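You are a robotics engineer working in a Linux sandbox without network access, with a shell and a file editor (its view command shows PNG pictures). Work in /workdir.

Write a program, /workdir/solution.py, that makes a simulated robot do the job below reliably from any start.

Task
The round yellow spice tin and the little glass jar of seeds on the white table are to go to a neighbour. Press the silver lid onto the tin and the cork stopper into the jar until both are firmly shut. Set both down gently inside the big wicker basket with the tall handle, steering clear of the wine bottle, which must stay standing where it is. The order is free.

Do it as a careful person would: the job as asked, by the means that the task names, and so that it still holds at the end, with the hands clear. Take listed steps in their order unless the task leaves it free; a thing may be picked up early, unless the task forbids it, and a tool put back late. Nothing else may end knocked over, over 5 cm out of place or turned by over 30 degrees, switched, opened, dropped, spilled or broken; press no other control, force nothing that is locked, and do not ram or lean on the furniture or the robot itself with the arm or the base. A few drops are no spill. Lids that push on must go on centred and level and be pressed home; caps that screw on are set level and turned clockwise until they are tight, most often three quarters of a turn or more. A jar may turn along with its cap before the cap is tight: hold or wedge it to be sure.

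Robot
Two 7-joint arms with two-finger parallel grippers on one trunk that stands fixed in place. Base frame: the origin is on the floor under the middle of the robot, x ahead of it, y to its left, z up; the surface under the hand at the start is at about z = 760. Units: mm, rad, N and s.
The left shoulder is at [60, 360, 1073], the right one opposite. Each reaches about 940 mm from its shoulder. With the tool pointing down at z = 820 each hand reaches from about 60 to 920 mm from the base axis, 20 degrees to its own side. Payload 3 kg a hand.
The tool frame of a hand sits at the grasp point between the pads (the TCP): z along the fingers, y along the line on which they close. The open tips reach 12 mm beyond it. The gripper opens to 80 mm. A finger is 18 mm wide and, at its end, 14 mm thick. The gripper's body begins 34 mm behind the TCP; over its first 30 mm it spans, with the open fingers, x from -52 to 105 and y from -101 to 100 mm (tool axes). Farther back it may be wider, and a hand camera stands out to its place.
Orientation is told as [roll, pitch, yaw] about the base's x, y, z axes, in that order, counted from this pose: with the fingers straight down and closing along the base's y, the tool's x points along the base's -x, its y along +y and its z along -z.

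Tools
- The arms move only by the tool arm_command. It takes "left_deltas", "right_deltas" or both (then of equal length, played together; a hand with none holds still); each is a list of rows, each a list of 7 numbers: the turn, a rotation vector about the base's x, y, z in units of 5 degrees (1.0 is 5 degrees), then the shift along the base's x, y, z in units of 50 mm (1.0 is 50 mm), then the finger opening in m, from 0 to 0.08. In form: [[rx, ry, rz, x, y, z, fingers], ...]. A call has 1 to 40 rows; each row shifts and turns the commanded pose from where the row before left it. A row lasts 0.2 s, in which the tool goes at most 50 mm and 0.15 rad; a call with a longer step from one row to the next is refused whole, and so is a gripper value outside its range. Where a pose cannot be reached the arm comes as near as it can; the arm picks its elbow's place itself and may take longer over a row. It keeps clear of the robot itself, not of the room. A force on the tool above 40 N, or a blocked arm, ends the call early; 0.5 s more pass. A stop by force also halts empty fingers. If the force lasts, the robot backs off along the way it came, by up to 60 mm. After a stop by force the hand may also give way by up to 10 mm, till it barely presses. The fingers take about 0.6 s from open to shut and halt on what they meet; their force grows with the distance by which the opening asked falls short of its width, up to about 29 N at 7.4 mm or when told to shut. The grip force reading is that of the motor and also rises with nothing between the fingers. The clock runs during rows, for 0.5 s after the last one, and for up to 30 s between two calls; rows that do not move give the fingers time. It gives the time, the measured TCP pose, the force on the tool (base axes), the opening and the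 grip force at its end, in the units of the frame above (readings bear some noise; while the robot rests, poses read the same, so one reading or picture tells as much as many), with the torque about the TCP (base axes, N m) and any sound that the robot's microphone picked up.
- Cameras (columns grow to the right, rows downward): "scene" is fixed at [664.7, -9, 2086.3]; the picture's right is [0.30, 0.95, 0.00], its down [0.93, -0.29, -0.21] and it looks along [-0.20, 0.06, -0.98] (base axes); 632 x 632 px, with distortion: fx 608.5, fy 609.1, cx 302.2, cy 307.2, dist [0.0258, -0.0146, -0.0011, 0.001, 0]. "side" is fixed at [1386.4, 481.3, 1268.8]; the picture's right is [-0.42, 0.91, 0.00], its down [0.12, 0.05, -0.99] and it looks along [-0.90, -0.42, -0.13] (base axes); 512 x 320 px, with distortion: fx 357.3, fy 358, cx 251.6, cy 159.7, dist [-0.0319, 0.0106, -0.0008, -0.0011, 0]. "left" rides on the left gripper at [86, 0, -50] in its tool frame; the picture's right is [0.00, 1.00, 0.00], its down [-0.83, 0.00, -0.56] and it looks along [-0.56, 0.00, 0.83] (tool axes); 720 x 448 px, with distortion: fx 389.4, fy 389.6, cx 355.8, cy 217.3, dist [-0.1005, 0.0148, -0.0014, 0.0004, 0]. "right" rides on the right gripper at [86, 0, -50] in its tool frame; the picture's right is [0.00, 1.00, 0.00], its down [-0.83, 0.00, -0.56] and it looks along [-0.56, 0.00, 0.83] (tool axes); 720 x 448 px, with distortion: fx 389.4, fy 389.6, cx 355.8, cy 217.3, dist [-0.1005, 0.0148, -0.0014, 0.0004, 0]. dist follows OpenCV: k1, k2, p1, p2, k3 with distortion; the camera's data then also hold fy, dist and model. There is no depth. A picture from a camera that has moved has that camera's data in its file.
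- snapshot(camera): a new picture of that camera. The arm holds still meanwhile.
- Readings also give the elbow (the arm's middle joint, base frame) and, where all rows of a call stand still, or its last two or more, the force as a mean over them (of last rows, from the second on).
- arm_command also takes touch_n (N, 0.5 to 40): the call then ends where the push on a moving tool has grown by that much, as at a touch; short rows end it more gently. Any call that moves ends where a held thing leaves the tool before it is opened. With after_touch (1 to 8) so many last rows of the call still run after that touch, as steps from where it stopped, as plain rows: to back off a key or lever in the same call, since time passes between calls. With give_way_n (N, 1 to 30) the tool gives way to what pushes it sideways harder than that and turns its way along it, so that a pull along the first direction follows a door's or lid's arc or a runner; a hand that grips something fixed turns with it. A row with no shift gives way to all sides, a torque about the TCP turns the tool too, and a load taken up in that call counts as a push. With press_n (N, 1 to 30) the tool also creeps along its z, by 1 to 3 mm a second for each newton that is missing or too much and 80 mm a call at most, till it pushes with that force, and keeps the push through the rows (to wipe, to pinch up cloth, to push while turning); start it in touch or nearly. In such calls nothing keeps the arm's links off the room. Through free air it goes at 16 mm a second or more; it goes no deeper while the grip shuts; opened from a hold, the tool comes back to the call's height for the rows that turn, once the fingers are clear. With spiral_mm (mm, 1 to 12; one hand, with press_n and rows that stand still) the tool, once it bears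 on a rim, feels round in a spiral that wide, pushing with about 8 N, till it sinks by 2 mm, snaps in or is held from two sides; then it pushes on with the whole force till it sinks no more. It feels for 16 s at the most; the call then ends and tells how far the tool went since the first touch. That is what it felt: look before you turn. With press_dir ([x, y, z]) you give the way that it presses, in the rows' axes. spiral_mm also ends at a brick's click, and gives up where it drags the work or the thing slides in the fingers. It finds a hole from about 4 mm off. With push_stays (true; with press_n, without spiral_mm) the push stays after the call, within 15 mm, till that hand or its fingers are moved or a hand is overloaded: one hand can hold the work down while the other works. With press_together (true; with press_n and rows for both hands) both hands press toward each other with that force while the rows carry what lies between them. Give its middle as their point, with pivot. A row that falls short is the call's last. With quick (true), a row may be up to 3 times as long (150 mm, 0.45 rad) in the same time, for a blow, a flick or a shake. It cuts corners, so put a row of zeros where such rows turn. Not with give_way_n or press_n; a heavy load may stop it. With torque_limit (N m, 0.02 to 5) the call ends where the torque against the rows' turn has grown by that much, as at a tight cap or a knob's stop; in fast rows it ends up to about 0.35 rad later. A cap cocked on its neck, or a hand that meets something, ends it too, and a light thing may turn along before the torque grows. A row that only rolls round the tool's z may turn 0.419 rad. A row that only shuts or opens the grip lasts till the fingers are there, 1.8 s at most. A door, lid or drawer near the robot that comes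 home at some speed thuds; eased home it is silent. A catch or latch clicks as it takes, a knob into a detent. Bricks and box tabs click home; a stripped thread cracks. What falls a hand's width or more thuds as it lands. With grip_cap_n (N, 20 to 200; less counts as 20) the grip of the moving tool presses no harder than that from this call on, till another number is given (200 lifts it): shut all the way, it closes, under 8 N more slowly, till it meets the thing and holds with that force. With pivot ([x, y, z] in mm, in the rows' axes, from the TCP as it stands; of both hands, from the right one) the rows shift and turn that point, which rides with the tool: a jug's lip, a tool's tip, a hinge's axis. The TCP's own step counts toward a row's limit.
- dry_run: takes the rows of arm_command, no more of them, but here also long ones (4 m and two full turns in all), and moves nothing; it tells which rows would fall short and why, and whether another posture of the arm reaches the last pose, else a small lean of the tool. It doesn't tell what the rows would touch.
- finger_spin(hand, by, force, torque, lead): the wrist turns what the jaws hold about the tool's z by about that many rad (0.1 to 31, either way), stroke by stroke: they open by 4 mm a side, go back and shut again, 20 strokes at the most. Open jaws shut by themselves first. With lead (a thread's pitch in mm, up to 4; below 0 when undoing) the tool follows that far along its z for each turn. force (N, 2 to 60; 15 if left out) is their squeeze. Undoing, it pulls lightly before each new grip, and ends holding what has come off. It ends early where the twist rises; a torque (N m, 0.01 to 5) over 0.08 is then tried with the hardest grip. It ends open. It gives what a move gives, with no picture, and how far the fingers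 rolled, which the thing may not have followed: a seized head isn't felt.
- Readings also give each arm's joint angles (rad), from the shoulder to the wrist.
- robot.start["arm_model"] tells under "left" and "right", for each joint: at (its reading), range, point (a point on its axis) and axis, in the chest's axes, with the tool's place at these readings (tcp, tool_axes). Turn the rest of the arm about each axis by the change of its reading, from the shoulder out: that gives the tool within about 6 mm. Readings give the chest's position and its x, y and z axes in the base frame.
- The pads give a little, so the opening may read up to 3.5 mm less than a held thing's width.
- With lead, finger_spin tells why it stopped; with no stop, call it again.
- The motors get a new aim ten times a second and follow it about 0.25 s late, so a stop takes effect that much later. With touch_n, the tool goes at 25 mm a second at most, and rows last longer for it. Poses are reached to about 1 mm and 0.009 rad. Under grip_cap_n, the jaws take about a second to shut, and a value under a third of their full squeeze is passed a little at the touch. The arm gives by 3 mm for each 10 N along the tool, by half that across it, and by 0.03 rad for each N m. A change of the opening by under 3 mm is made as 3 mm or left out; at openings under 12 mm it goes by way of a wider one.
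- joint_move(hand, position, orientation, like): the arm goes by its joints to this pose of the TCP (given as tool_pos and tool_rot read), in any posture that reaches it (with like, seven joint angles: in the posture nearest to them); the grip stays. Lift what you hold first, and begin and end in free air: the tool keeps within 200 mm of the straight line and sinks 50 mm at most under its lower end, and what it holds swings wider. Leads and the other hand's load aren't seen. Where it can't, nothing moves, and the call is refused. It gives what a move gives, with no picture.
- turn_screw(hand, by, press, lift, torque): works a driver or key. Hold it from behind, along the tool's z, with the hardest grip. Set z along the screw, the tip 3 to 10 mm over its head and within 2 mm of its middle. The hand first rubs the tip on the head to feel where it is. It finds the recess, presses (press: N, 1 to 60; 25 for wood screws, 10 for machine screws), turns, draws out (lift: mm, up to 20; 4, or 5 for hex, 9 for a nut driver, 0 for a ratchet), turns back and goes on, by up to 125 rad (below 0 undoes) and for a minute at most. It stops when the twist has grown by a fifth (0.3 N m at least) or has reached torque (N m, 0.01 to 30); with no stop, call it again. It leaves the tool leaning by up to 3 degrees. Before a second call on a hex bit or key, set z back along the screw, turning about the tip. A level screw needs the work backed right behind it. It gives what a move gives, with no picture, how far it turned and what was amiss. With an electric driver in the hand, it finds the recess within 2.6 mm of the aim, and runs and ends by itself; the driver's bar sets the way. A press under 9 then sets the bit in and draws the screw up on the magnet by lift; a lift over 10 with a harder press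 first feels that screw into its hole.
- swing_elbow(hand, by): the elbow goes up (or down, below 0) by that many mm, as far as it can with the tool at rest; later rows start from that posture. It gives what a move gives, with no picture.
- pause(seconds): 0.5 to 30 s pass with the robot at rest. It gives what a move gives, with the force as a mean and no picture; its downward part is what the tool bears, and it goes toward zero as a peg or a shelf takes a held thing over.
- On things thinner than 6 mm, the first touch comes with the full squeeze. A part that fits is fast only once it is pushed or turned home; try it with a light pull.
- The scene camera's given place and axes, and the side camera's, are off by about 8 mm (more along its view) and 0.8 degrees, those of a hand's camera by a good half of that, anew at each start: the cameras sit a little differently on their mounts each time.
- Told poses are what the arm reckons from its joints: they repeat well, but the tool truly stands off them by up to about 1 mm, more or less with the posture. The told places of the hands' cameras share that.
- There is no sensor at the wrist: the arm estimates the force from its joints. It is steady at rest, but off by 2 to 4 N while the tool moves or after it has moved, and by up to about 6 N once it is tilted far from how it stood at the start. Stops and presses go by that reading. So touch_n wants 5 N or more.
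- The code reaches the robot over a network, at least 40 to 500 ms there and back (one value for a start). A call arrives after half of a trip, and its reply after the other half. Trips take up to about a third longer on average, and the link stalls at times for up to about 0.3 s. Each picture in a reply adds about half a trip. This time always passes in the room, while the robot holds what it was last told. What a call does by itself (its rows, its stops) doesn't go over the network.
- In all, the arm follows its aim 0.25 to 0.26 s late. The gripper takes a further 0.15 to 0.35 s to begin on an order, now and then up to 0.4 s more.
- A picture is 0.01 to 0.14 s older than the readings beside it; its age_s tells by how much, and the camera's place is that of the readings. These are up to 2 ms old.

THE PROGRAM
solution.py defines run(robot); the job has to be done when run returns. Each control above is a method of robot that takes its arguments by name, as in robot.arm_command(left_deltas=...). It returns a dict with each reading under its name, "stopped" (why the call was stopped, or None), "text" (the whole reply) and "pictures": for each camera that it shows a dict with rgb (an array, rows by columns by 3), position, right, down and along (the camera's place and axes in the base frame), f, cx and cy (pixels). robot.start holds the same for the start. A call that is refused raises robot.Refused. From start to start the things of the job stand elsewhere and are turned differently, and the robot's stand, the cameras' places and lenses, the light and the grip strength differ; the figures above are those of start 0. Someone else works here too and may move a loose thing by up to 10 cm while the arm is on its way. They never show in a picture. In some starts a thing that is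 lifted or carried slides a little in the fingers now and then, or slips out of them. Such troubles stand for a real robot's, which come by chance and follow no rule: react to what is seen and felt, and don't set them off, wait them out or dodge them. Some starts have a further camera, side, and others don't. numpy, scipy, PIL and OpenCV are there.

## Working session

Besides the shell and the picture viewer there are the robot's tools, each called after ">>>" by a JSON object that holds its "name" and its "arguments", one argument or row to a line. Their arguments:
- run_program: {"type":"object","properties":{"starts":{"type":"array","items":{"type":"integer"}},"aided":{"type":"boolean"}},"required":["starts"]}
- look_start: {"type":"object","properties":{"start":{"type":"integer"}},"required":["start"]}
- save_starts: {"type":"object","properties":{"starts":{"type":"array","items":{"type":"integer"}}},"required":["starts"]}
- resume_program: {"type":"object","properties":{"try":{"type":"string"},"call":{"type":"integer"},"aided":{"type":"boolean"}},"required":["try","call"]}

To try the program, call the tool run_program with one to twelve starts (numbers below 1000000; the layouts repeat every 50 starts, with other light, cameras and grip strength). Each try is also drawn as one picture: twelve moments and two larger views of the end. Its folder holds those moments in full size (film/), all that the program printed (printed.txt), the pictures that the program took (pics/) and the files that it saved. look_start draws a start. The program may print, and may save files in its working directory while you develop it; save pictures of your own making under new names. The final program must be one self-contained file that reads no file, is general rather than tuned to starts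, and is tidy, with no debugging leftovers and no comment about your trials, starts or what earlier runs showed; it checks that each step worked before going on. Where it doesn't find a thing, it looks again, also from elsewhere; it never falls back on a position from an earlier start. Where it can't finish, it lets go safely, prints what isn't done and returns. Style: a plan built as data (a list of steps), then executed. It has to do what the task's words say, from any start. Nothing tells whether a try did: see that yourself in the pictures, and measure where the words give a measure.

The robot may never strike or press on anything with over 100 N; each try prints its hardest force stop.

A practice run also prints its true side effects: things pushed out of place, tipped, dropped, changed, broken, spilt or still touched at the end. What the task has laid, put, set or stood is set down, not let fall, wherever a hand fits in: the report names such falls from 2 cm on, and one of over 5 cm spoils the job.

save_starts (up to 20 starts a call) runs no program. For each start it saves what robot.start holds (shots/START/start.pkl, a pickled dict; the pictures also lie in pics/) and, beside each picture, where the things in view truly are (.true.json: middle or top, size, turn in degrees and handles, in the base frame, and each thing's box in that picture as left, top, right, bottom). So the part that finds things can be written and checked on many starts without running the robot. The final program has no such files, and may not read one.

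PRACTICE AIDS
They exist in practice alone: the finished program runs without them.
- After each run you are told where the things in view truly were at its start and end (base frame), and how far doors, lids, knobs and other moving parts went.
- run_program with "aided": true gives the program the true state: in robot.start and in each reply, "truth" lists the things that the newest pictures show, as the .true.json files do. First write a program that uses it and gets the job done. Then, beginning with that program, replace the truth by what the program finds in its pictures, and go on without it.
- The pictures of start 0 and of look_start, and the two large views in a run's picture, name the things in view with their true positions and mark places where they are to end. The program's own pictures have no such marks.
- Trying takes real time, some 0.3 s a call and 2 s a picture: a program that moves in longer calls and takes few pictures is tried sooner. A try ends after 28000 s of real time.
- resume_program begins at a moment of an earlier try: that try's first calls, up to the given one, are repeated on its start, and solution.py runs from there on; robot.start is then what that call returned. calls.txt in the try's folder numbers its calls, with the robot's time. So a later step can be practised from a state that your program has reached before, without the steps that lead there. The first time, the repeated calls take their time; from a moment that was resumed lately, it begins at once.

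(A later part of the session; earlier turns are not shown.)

View /workdir/v/m.png

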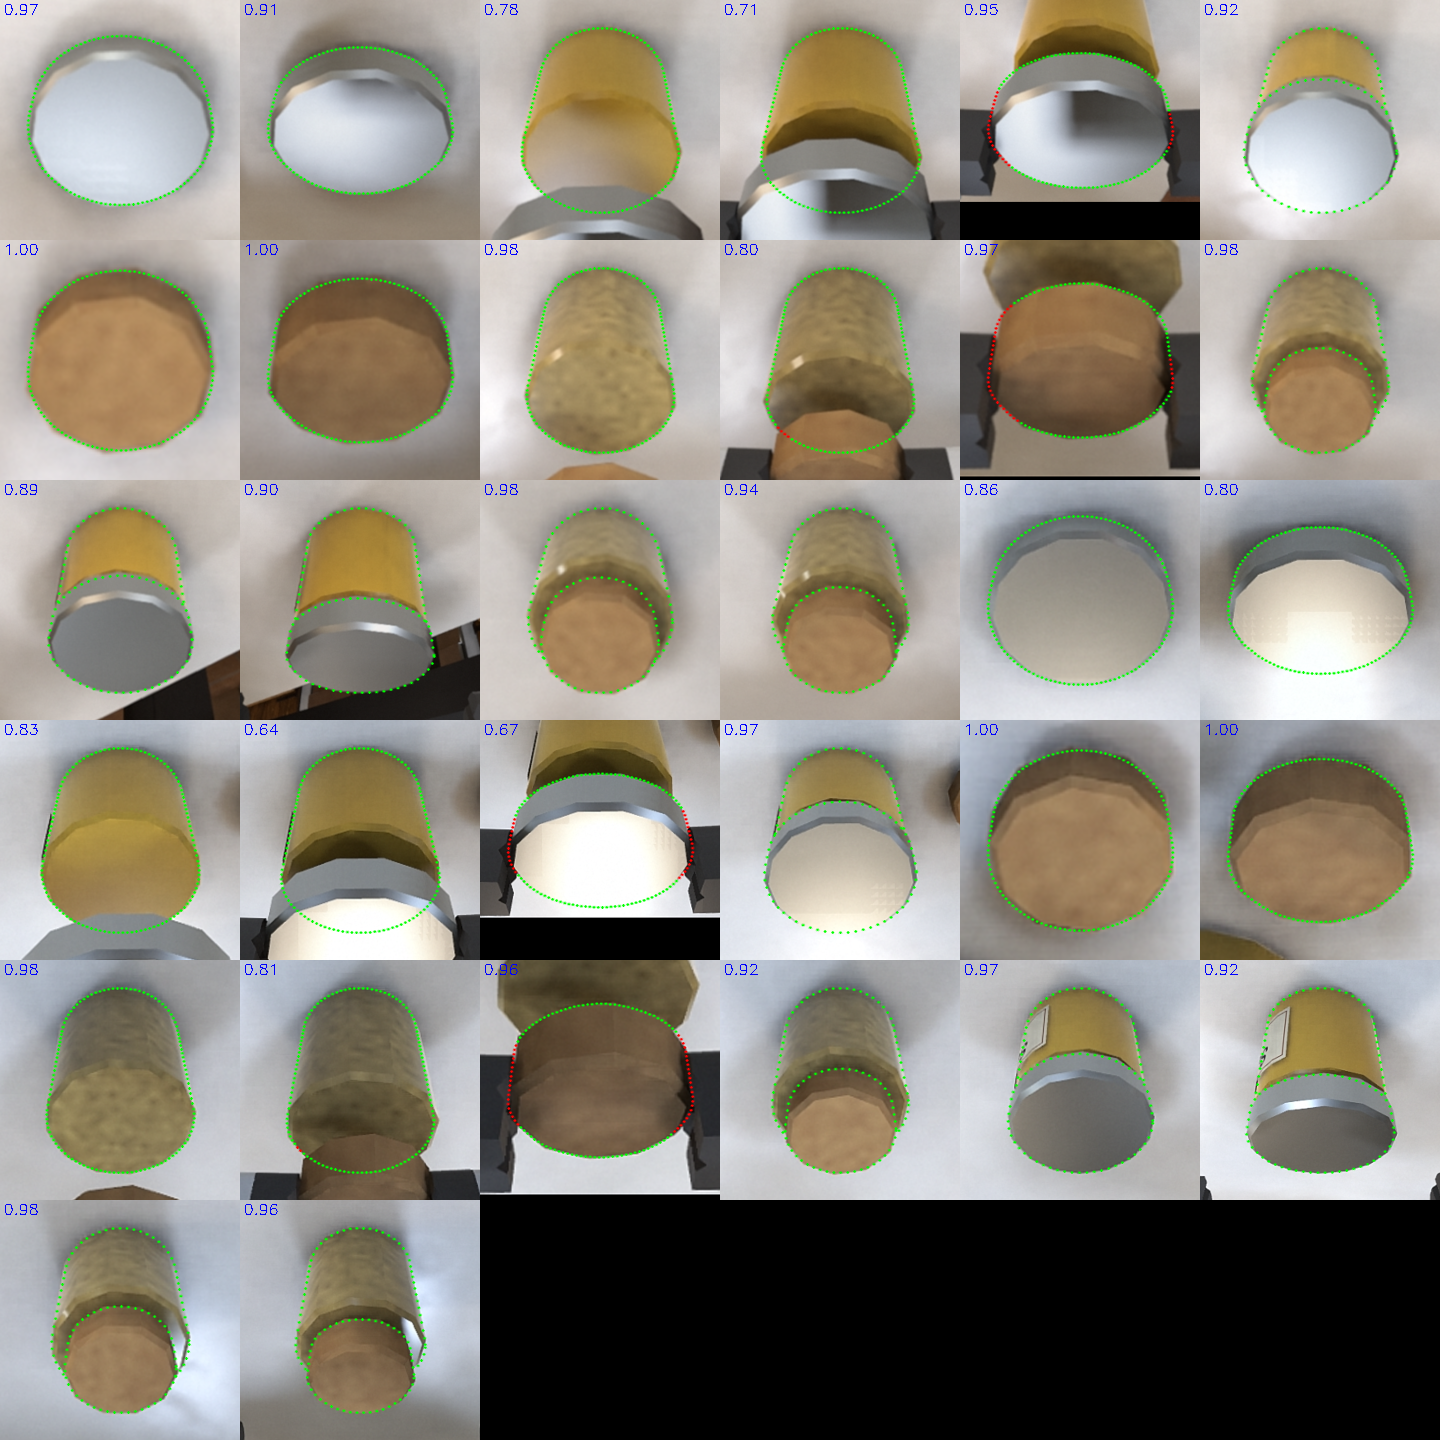

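```bash
cd /workdir && ls && ls src && wc -l src/* && cat src/00_head.py src/10_world.py src/20_kin.py
```

```text
data.py
dev.py
ev.py
ex1.py
ex2.py
ex3.py
ex4.py
ex5.py
lib0.py
mont.py
ov1.py
ov2.py
ov3.py
pics
pm.py
runs
shots
solution.py
src
start0
t_be.py
t_be2.py
t_bk.py
t_bk2.py
t_col.py
t_fit.py
t_ik.py
t_j.py
t_pl.py
t_st.py
tab.py
trace.txt
v
00_head.py
10_world.py
20_kin.py
30_arm.py
40_view.py
aided_job.py
   81 src/00_head.py
   60 src/10_world.py
  133 src/20_kin.py
  254 src/30_arm.py
  180 src/40_view.py
  186 src/aided_job.py
  894 total
"""Shut the spice tin and the seed jar and set both down in the tall-handled basket.

Lengths are in mm, angles in rad, forces in N; places are in the robot's base frame.
A hand's pose is (x, y, z, yaw, tilt), the tilt being about the line on which the fingers close.
"""
import itertools
from dataclasses import dataclass

import cv2
import numpy as np
from scipy import ndimage, optimize
from scipy.spatial.transform import Rotation

TABLE = 760.0
SAFE_HEIGHT = TABLE + 470  # from here up a hand and its load are clear of handle and bottle
UP = np.array([0.0, 0.0, 1.0])
FINGERS_DOWN = np.diag([-1.0, 1.0, -1.0])
CAMERA_PLACE = np.array([86.0, 0.0, -50.0])
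CAMERA_ALONG = np.array([-0.56, 0.0, 0.83])


@dataclass(frozen=True)
class Piece:
    """A small round thing of the job."""
    name: str
    radius: float
    height: float
    bevel: float


TIN = Piece("tin", 24.0, 44.0, 1.0)
JAR = Piece("jar", 21.0, 45.0, 1.0)
LID = Piece("lid", 25.0, 12.0, 2.0)
CORK = Piece("cork", 16.0, 13.0, 2.0)
PIECES = (TIN, JAR, LID, CORK)
CAP_OF = {TIN: LID, JAR: CORK}

BOTTLE_RADIUS, BOTTLE_SHOULDER, BOTTLE_NECK, BOTTLE_HEIGHT = 37.0, 225.0, 16.0, 302.0
BASKET_FOOT, BASKET_RIM = np.array([156.0, 121.0]), np.array([193.0, 153.0])  # half axes of the wall
BASKET_FLOOR, RIM_HEIGHT, RIM_RADIUS = 13.0, 160.0, 8.0
HANDLE_ROOT, HANDLE_ARCH, HANDLE_RADIUS = 130.0, np.array([160.0, 220.0]), 9.5

CAP_GRIP, POT_GRIP = 16.0, 37.0  # how high above its foot a piece is taken
RELEASE = 15.0  # how much wider than a piece the fingers open to let it go


class Trouble(Exception):
    """A step did not go as it should."""


def unit(v):
    return v / np.linalg.norm(v, axis=-1, keepdims=True)


def turn(rotvec):
    return Rotation.from_rotvec(rotvec).as_matrix()


def wrap(angle):
    return (angle + np.pi) % (2 * np.pi) - np.pi


def spot(xy, height):
    """The point at a height over a place on the table."""
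    return np.array([xy[0], xy[1], TABLE + height])


def axes_of(pose):
    """The tool's axes for one pose or many."""
    return Rotation.from_euler("ZY", np.asarray(pose)[..., 3:5]).as_matrix() @ FINGERS_DOWN


def raised(pose, by):
    return np.asarray(pose) + [0, 0, by, 0, 0]




def travel(shift):
    """The length of a change of pose, turns counted in."""
    return np.linalg.norm(shift * [1, 1, 1, 150, 250], axis=-1)
# ---------------------------------------------------------------- what stands on the table

def oval_distance(x, y, a, b):
    """Signed distance from an ellipse with the half axes a and b."""
    level = np.sqrt((x / a) ** 2 + (y / b) ** 2)
    slope = np.sqrt((x / a ** 2) ** 2 + (y / b ** 2) ** 2) + 1e-9
    return np.where(level > 0.2, level * (level - 1) / slope, -0.8 * np.minimum(a, b))


def post_distance(points, xy, radius, top):
    """Distance from an upright cylinder that ends at the height top."""
    aside = np.sqrt((points[..., 0] - xy[0]) ** 2 + (points[..., 1] - xy[1]) ** 2) - radius
    above = points[..., 2] - top
    return np.sqrt(np.maximum(aside, 0) ** 2 + np.maximum(above, 0) ** 2) + np.minimum(np.maximum(aside, above), 0)


def basket_distance(points, basket):
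    """Distance from the wall and the handle of a basket at (x, y, yaw)."""
    x, y, z = points[..., 0] - basket[0], points[..., 1] - basket[1], points[..., 2] - TABLE
    cos, sin = np.cos(basket[2]), np.sin(basket[2])
    u, v = cos * x + sin * y, cos * y - sin * x
    share = np.clip(z / RIM_HEIGHT, 0, 1)
    a, b = (foot + (rim - foot) * share for foot, rim in zip(BASKET_FOOT, BASKET_RIM))
    wall = np.sqrt(oval_distance(u, v, a, b) ** 2 + np.maximum(z - RIM_HEIGHT, 0) ** 2) - RIM_RADIUS + 3 * (1 - share)
    arch = oval_distance(v, np.maximum(z - HANDLE_ROOT, 0), *HANDLE_ARCH)
    handle = np.sqrt(u ** 2 + arch ** 2 + np.minimum(z - HANDLE_ROOT, 0) ** 2) - HANDLE_RADIUS
    return np.minimum(wall, handle)


class World:
    """Where things are, as last seen or set down."""

    def __init__(self):
        self.foot = {}  # piece -> the middle of its underside
        self.axis = dict.fromkeys(PIECES, UP)  # piece -> the way from there to its top
        self.basket = self.bottle = None
        self.shut, self.stowed = set(), set()

    def height(self, piece):
        return piece.height + (CAP_OF[piece].height if piece in self.shut else 0)

    def distance(self, points, skip=()):
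        """How far the points are from everything but the pieces to skip."""
        near = np.minimum.reduce([
            basket_distance(points, self.basket),
            post_distance(points, self.bottle, BOTTLE_RADIUS, TABLE + BOTTLE_SHOULDER),
            post_distance(points, self.bottle, BOTTLE_NECK, TABLE + BOTTLE_HEIGHT)])
        low = points[..., 2] < TABLE + 170
        lows = points[low]
        for piece, foot in self.foot.items():
            if piece not in skip:
                half, upright = self.height(piece) / 2, abs(self.axis[piece][2]) > 0.9
                middle = foot + half * self.axis[piece]
                radius, top = (piece.radius, half) if upright else (np.hypot(piece.radius, half), piece.radius)
                gap = post_distance(lows, middle, radius + 1, middle[2] + top)
                credit = 6.0 if piece in self.stowed else 10.0  # pieces are known more closely than the basket
                near[low] = np.minimum(near[low], gap + credit)
        return near


# ---------------------------------------------------------------- arm model

def ball_row(a, b, radius, step):
    """Balls (x, y, z, radius) strung from a to b."""
    count = int(np.ceil(np.linalg.norm(np.subtract(b, a)) / step)) + 1
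    return [[*p, radius] for p in np.linspace(a, b, count)]


def hand_balls():
    """Palm, camera and flange as balls in the tool frame."""
    balls = []
    for x, z, radius in ((-9, -46, 12), (9, -46, 12), (0, -64, 22), (0, -84, 24)):
        balls += ball_row((x, radius - 103, z), (x, 103 - radius, z), radius, 1.1 * radius)
    for y in (-7, 7):
        balls += [[x, y, z, 12] for x, z in ((-41, -60), (-41, -80), (84, -50), (95, -57), (86, -66))]
    balls += ball_row((30, 0, -90), (70, 0, -68), 11, 14)
    balls += ball_row((0, 0, -112), (0, 0, -150), 46, 19)
    balls += ball_row((0, -50, -106), (0, -93, -106), 12, 15)
    balls += ball_row((0, 45, -126), (0, 66, -126), 28, 21)
    return np.array(balls)


def finger_balls(opening):
    balls = []
    for side in (-1, 1):
        y = side * opening / 2
        balls += [[x, y + side * 7, z, 7] for x in (-3, 3) for z in (5, -5)]
        balls += [[0, y + side * 13, -17, 11], [0, y + side * 16, -28, 11]]
    return np.array(balls)


def piece_balls(radius, height, grip):
    """Balls round an upright piece whose foot lies grip below the origin."""
    return np.array([[(radius - 6) * np.cos(a), (radius - 6) * np.sin(a), z - grip, 7.5]
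                     for a in np.arange(8) * np.pi / 4 for z in (5, height - 5)])


HAND_BALLS = hand_balls()
# Wrist and forearm: x runs outward along the link, y along the wrist's bending axis.
WRIST_BALLS = np.array(ball_row((88, 0, 45), (88, 0, -36), 46, 21) + [[44, 0, 0, 50], [0, -5, 0, 50], [0, 19, 0, 49]])
FOREARM_BALLS = np.array(ball_row((0, -30, 0), (0, -81, 0), 52, 18) + ball_row((-45, -90, 0), (-165, -76, 0), 40, 25)
                         + ball_row((-215, -15, 0), (-384, 0, 0), 62, 45) + [[-384, 0, 82, 70]])


class Kinematics:
    """One arm's chain; all methods take a batch of joint vectors."""

    EASY_LOW = np.array([-2.3, -9, -1.7, 0.55, -9, -9, -9])
    EASY_HIGH = np.array([2.3, 9, 1.7, 2.86, 9, 9, 9])

    def __init__(self, model, chest, chest_axes, mirrored):
        self.flip = np.array([1.0, -1.0 if mirrored else 1.0, 1.0])
        to_base = np.array(chest_axes).T
        self.zero = np.array(model["at"])
        self.low, self.high = np.array(model["range"]).T
        self.points = np.array(model["point"]) @ to_base.T + chest
        self.axes = unit(np.array(model["axis"]) @ to_base.T)
        self.tcp = to_base @ model["tcp"] + chest
        self.tool = to_base @ np.array(model["tool_axes"]).T
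        wrist, bend = self.points[5], self.axes[5]
        along = self.axes[4] * np.sign(self.axes[4] @ (wrist - self.points[3]))
        out = unit(self.points[6] - wrist - self.tool[:, 2] * (self.tool[:, 2] @ (self.points[6] - wrist)))
        normal = np.cross(along, bend)
        normal *= np.sign(normal @ (self.points[3] - wrist))
        self.forearm = wrist + FOREARM_BALLS[:, :3] * self.flip @ np.array([along, bend, normal])
        self.wrist = wrist + WRIST_BALLS[:, :3] * self.flip @ np.array([out, bend, self.tool[:, 2]])
        self.shoulder = self.points[0, :2]
        self.skew = np.array([np.cross(np.eye(3), a) for a in self.axes])

    def chain(self, q):
        """The motion (rotation, shift) of every link away from the model's posture."""
        rot, shift, links = np.eye(3)[None], np.zeros((1, 3)), []
        for i, k in enumerate(self.skew):
            a = (q[:, i] - self.zero[i])[:, None, None]
            own = np.eye(3) + np.sin(a) * k + (1 - np.cos(a)) * (k @ k)
            shift = shift + (rot @ (self.points[i] - own @ self.points[i])[..., None])[..., 0]
            rot = rot @ own
            links.append((rot, shift))
        return links

    def balls(self, q, tool_balls):
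        """Centres and radii of the balls that cover forearm, wrist and the given tool parts."""
        links = self.chain(q)
        parts = ((4, self.forearm), (5, self.wrist), (6, self.tcp + tool_balls[:, :3] * self.flip @ self.tool.T))
        centres = [p @ links[i][0].transpose(0, 2, 1) + links[i][1][:, None] for i, p in parts]
        return np.concatenate(centres, 1), np.r_[FOREARM_BALLS[:, 3], WRIST_BALLS[:, 3], tool_balls[:, 3]]

    def follow(self, q, poses, rounds=2, lean=None):
        """Least-motion joints for the poses (with that lean of the elbow), and by how much (mm) they miss them."""
        wanted = axes_of(poses)
        for done in range(rounds + 1):
            links = self.chain(q)
            rot, shift = links[-1]
            tcp = rot @ self.tcp + shift
            twist = Rotation.from_matrix(wanted @ (rot @ self.tool).transpose(0, 2, 1)).as_rotvec()
            miss = np.c_[poses[:, :3] - tcp, 300 * twist]
            if done == rounds:
                return q, np.linalg.norm(miss, axis=1)
            axes = np.stack([r @ a for (r, _), a in zip(links, self.axes)], 1)
            points = np.stack([r @ p + s for (r, s), p in zip(links, self.points)], 1)
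            jac = np.concatenate([np.cross(axes, tcp[:, None] - points), 300 * axes], 2)
            if lean is not None:
                leaning = np.cross(axes, axes[:, 3:4])[..., 2:] * (np.arange(7) < 3)[:, None]
                jac, miss = np.concatenate([jac, 300 * leaning], 2), np.c_[miss, 300 * (lean - axes[:, 3, 2])]
            square = jac.transpose(0, 2, 1) @ jac + 100 * np.eye(miss.shape[1])
            step = (jac @ np.linalg.solve(square, miss[..., None]))[..., 0]
            step /= np.maximum(1, np.abs(step).max(1, keepdims=True) / 0.4)
            q = np.clip(q + step, self.low, self.high)

    def bearing(self, places):
        return np.arctan2(places[..., 1] - self.shoulder[1], places[..., 0] - self.shoulder[0])

    def at_ease(self, place):
        """The place in the same direction from the shoulder at an easy reach."""
        away = place[:2] - self.shoulder
        return self.shoulder + unit(away) * np.clip(np.linalg.norm(away), 430, 500)

    def posture(self, poses, lean):
        """Joints for the poses with the elbow up, leaning as asked."""
        bearing = self.bearing(poses)
        q = np.tile([0.0, 0.3, 0.0, 1.8, 0.0, 1.0, 0.0], (len(poses), 1))
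        q[:, 0] = -self.flip[1] * bearing
        q[:, 6] = wrap(self.flip[1] * (poses[:, 3] - bearing) + np.pi / 4) - np.pi / 4
        return self.follow(q, poses, 8, lean)[0]

    def slack(self, q):
        """How far the joints are from the ends of the range in which the arm moves as modelled."""
        return np.minimum(q - np.maximum(self.low, self.EASY_LOW), np.minimum(self.high, self.EASY_HIGH) - q).min(1)

    def elbow_lean(self, q):
        """The sine of the angle by which the plane of the arm leans from the vertical."""
        rot, _ = self.chain(q)[2]
        return (rot @ self.axes[3])[:, 2]
```

```bash
cd /workdir && cat src/30_arm.py
```

```text
# ---------------------------------------------------------------- moving an arm

class Arm:
    """One arm: tries ways out on its model, then drives the best one."""

    LEAST_ROOM = 8.0
    PARK = {"left": (300.0, 680.0, 1280.0, 0.0, 0.0), "right": (300.0, -640.0, 1280.0, 0.0, 0.0)}

    def __init__(self, robot, side, world):
        self.robot, self.side, self.world = robot, side, world
        start = robot.start
        self.model = Kinematics(start["arm_model"][side], np.array(start["chest position"]), start["chest axes"],
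                                mirrored=side == "right")
        self.opening = 80.0
        self.load = None  # the piece in the fingers
        self.load_foot = np.zeros(3)  # the middle of its underside, in the tool frame
        self.pose = np.zeros(5)
        self.note(start)

    def note(self, reply):
        """Take over the readings of a reply."""
        self.joints = np.array(reply[self.side + "_joint angles"])
        self.width = reply[self.side + "_grip_width"]
        self.axes = Rotation.from_euler("xyz", reply[self.side + "_tool_rot"]).as_matrix() @ FINGERS_DOWN
        yaw = self.pose[3] + wrap(np.arctan2(-self.axes[0, 1], self.axes[1, 1]) - self.pose[3])
        self.pose = np.r_[reply[self.side + "_tool_pos"], yaw, np.arctan2(self.axes[2, 0], -self.axes[2, 2])]

    def outline(self):
        """Balls round the hand, in the tool frame, and round its load, upright about the tool's middle."""
        load = np.zeros((0, 4))
        if self.load:
            load = piece_balls(self.load.radius, self.world.height(self.load), -(self.axes @ self.load_foot)[2])
        return np.vstack([HAND_BALLS, finger_balls(self.width)]), load

    # -- planning

    def trace(self, joints, ways, outline, skip=()):
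        """Follow ways (rows of poses) on the model: the room on each leg, the strain on the arm, its last joints."""
        hand, load = outline
        rooms, slack, missed = [], np.inf, 0.0
        for start, end in zip(ways.swapaxes(0, 1), ways.swapaxes(0, 1)[1:]):
            room = np.inf
            for share in np.linspace(0, 1, int(travel(end - start).max() / 32) + 2)[bool(rooms):]:
                poses = start + share * (end - start)
                joints, miss = self.model.follow(joints, poses)
                slack, missed = np.minimum(slack, self.model.slack(joints)), np.maximum(missed, miss)
                centres, radii = self.model.balls(joints, hand)
                over_table = (centres[..., 2] - radii)[:, radii > 11].min(1) - TABLE
                centres = np.concatenate([centres, poses[:, None, :3] + load[:, :3]], 1)
                room = np.minimum(room, over_table + 10)
                room = np.minimum(room, (self.world.distance(centres, skip) - np.r_[radii, load[:, 3]]).min(1))
            rooms.append(room)
        strain = np.exp(-slack / 0.15) + 10 * np.maximum(missed - 3, 0) + 1000 * np.maximum(0.05 - slack, 0)
        return np.array(rooms).T, strain, joints

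    def unease(self, poses, skip=(), opening=80.0):
        """How awkward each pose is for this arm with its elbow up; infinite where it will not do."""
        outline = np.vstack([HAND_BALLS, finger_balls(opening)]), np.zeros((0, 4))
        rooms, strain, _ = self.trace(self.model.posture(poses, 0.0), np.stack([poses, raised(poses, 60)], 1), outline, skip)
        return np.where((rooms[:, 0] > self.LEAST_ROOM + 2) & (strain < 0.6), 12 * np.exp(-rooms[:, 0] / 14) + 6 * strain, np.inf)

    def ways_to(self, tails):
        """Ways from here to each tail (a row of poses): over several heights and either way round."""
        here, ways = self.pose, []
        for tail in tails:
            near = wrap(tail[0][3] - here[3])
            for swing in {near, near - 2 * np.pi * np.sign(near)} if abs(near) > 1 else {near}:
                goal = np.array(tail) + [0, 0, 0, here[3] + swing - tail[0][3], 0]
                low = max(here[2], goal[0, 2])
                for height, eased in itertools.product((low, low + 110, max(low, TABLE + 440)), (False, True)):
                    over = np.array([here, (here + goal[0]) / 2, goal[0]])
                    over[:, 2] = height
                    if eased:
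                        over[1, :2] = self.model.at_ease(over[1])
                    ways.append(np.vstack([here, over, goal]))
        return np.array(ways)

    def choose(self, tails, skip=(), least_room=LEAST_ROOM):
        """The best way to one of the tails, or None."""
        ways, outline = self.ways_to(tails), self.outline()
        rooms, strain, joints = self.trace(np.tile(self.joints, (len(ways), 1)), ways, outline, skip)
        cost = (travel(np.diff(ways, axis=1)).sum(1) / 200 + 12 * np.exp(-np.maximum(rooms, -20) / 14).sum(1)
                + 6 * strain + 2 * joints[:, 2] ** 2)
        room_now, strain_now, _ = self.trace(self.joints[None], np.array([[self.pose, self.pose]]), outline, skip)
        fit = ((strain < strain_now + 2) & (rooms[:, 1:].min(1) >= min(least_room, max(room_now.min() - 2, 5)))
               & (rooms[:, 0] >= min(self.LEAST_ROOM, room_now.min() - 2)) & (rooms[:, -1] >= least_room))
        for best in np.flatnonzero(fit)[np.argsort(cost[fit])][:12]:
            if self.reaches(ways[best][1:]):
                return ways[best][1:]
        return None

    def reaches(self, way):
        reply = self.robot.dry_run(**{self.side + "_deltas": self.rows(way, 400, 0.5)[:40]})
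        return "fall short" not in reply["text"]

    def go(self, tails, skip=(), least_room=LEAST_ROOM):
        """Drive to the first pose of the best tail and return that tail."""
        way, count = self.choose(tails, skip, least_room), len(tails[0])
        if way is None:
            over = np.r_[self.model.at_ease(np.mean([tail[0] for tail in tails], 0)), SAFE_HEIGHT, 0, self.pose[4]]
            over[3] = self.model.bearing(over) - self.model.flip[1] * np.pi / 4
            self.swing_to(over, self.model.posture(over[None], 0.0)[0])
            way = self.choose(tails, skip, least_room)
        if way is None:
            raise Trouble(f"the {self.side} arm finds no clear way")
        self.move(way[:len(way) - count + 1], step=30 if self.load else 42)
        return way[len(way) - count:]

    # -- driving

    def rows(self, way, step, twist=0.14):
        """Command rows that lead from the measured pose through the poses of a way."""
        rows, pose, axes = [], self.pose, self.axes
        way = np.atleast_2d(way)
        for end in way + [0, 0, 0, 2 * np.pi * np.round((pose[3] - way[0, 3]) / (2 * np.pi)), 0]:
            shift = end - pose
            count = int(np.ceil(max(np.linalg.norm(shift[:3]) / step, np.linalg.norm(shift[3:]) / twist)))
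            for between in np.linspace(pose, end, count + 1)[1:]:
                swing = Rotation.from_matrix(axes_of(between) @ axes.T).as_rotvec()
                rows.append([*np.degrees(swing) / 5, *shift[:3] / count / 50, self.opening / 1000])
                axes = axes_of(between)
            pose = end
        return np.array(rows or [self.still()]).tolist()

    def still(self):
        return [0, 0, 0, 0, 0, 0, self.opening / 1000]

    def send(self, rows, **stops):
        reply = self.robot.arm_command(**{self.side + "_deltas": rows}, **stops)
        self.note(reply)
        self.check_load()
        return reply

    def move(self, way, step=20, **stops):
        """Follow a way through free air."""
        rows = self.rows(way, step)
        for first in range(0, len(rows), 40):
            stopped = self.send(rows[first:first + 40], **stops)["stopped"]
            if stopped:
                raise Trouble(stopped)
        if np.linalg.norm(self.pose[:3] - np.atleast_2d(way)[-1, :3]) > 20:
            raise Trouble(f"the {self.side} hand fell short of its goal")

    def joint_move(self, pose, joints):
        self.note(self.robot.joint_move(hand=self.side, position=pose[:3].tolist(), like=joints.tolist(),
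                                        orientation=[0.0, float(pose[4]), float(wrap(pose[3]))]))
        self.check_load()

    def swing_to(self, pose, joints):
        """Rise above everything and go by the joints to a high pose in the given posture."""
        if self.pose[2] < SAFE_HEIGHT - 10:
            tops = [np.r_[xy, SAFE_HEIGHT, self.pose[3] + swing, self.pose[4]]
                    for xy in (self.pose[:2], self.model.at_ease(self.pose)) for swing in (-0.5, 0, 0.5)]
            way = self.choose([[top] for top in tops])
            self.move([np.r_[self.pose[:2], TABLE + 360, self.pose[3:]], tops[4]] if way is None else way, 36)
        self.joint_move(pose, joints)

    def take_posture(self, joints):
        """Swing the elbow toward the given joints while the tool stays where it is."""
        hops, pose = int(np.abs(joints - self.joints).max() / 0.6 + 0.93), self.pose.copy()
        stops = self.model.follow(np.linspace(self.joints, joints, hops + 1), np.tile(pose, (hops + 1, 1)), 6)[0]
        for start, end in zip(stops, stops[1:]):
            centres, radii = self.model.balls(np.linspace(start, end, 6), self.outline()[0])
            if (self.world.distance(centres) - radii).min() < self.LEAST_ROOM:
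                break
            self.joint_move(pose, end)

    def check_load(self):
        if self.load and self.width < 2 * self.load.radius - 8:
            lost, self.load = self.load, None
            raise Trouble(f"the {lost.name} has left the fingers")

    def fingers(self, opening):
        self.opening = opening
        self.send([self.still()])

    def feel_down(self, expected, spare):
        """Lower the hand till it bears on something near the expected height."""
        for _ in range(4):
            target = np.r_[self.pose[:2], expected - spare, self.pose[3:]]
            if self.send(self.rows(target, 2.0)[:40], touch_n=5.0)["stopped"] and self.pose[2] < expected + spare:
                return
        raise Trouble(f"the {self.side} hand felt no support where it should")

    def park(self):
        goal = np.array(self.PARK[self.side])
        if np.linalg.norm(self.pose[:3] - goal[:3]) > 30:
            self.swing_to(goal, self.model.posture(goal[None], 0.0)[0])


# ---------------------------------------------------------------- places in the basket

@dataclass
class Berth:
    """A place on the basket's floor with the way down to it."""
    arm: Arm
    way: np.ndarray  # poses, from above the rim down to the floor
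    joints: np.ndarray  # the posture in which to begin
    room: float


class BerthSearch:
    """Breeds ways into the basket that keep the whole arm clear of rim and handle.

    A candidate is a place on the floor (along and across the basket), the hand's yaw and tilt, the elbow's lean
    and the slopes and bend of the way out. Its kind tells which half of the basket it leaves by
    and which side of the hand faces the handle.
    """

    LOW = np.array([-70, -70, -1.1, 0.0, -0.6, -0.3, -0.6, -60, -60])
    HIGH = np.array([110, 70, 1.1, 0.45, 0.6, 1.0, 0.6, 60, 60])
    RISES = np.array([0.0, 45.0, 130.0, 250.0])

    def __init__(self, arm, pot, tilt=None, grip=POT_GRIP, inward=0.0):
        self.arm, self.pot, self.tilt, self.grip, self.inward = arm, pot, tilt, grip, inward
        self.outline = (np.vstack([HAND_BALLS, finger_balls(2 * pot.radius + RELEASE)]),
                        piece_balls(pot.radius, arm.world.height(pot), grip))

    def ways(self, genes, kinds):
        along, across, yaw, tilt, _, out, aside, bend_out, bend_aside = genes.T
        basket = self.arm.world.basket
        heading, flipped = basket[2] + np.pi * (kinds % 2), kinds // 2
        drift = 1j * aside + out
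        back = np.exp(1j * yaw) * (drift * np.exp(-1j * yaw)).real  # the fingers leave the pot without a side step
        steps = np.stack([0 * drift, back, drift, drift], 1) * self.RISES
        steps[:, -1] += bend_out + 1j * bend_aside
        places = basket[0] + 1j * basket[1] + ((along + 1j * across)[:, None] + steps) * np.exp(1j * heading)[:, None]
        tilt = tilt * (1 - 2 * flipped) if self.tilt is None else np.full(len(genes), self.tilt)
        return np.stack(np.broadcast_arrays(places.real, places.imag, TABLE + BASKET_FLOOR + self.grip + self.RISES,
                                            (heading + yaw + np.pi * flipped)[:, None], tilt[:, None]), 2)

    def rate(self, genes, kinds):
        ways, lean = self.ways(genes, kinds), genes[:, 4]
        rooms, strain, joints = self.arm.trace(self.arm.model.posture(ways[:, 0], lean), ways, self.outline, (self.pot,))
        room = -4 * np.log(np.exp(-rooms / 4).sum(1)) + 3 - 8 * strain
        return room - 6 * lean ** 2 - self.inward * genes[:, 0], room, ways, joints

    def best(self):
        chance = np.random.default_rng(0)
        genes, kinds = chance.uniform(self.LOW, self.HIGH, (1200, 9)), chance.integers(0, 4, 1200)
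        genes[:, 5] = 0.2 + genes[:, 3] + chance.normal(0, 0.15, 1200)
        genes[:, 6:] *= 0.4
        for spread in np.geomspace(0.14, 0.02, 10):
            order = np.argsort(-self.rate(genes, kinds)[0])
            kept = np.sort(np.concatenate([np.flatnonzero(kinds[order] == kind)[:6] for kind in range(4)]))
            parents = order[np.r_[kept, kept[np.minimum(chance.exponential(9, 260).astype(int), len(kept) - 1)]]]
            genes, kinds = genes[parents], kinds[parents]
            genes[len(kept):] += chance.normal(0, spread, (260, 9)) * (self.HIGH - self.LOW)
            genes = np.clip(genes, self.LOW, self.HIGH)
        score, room, ways, joints = self.rate(genes, kinds)
        best = score.argmax()
        return Berth(self.arm, ways[best, ::-1], joints[best], room[best])
```

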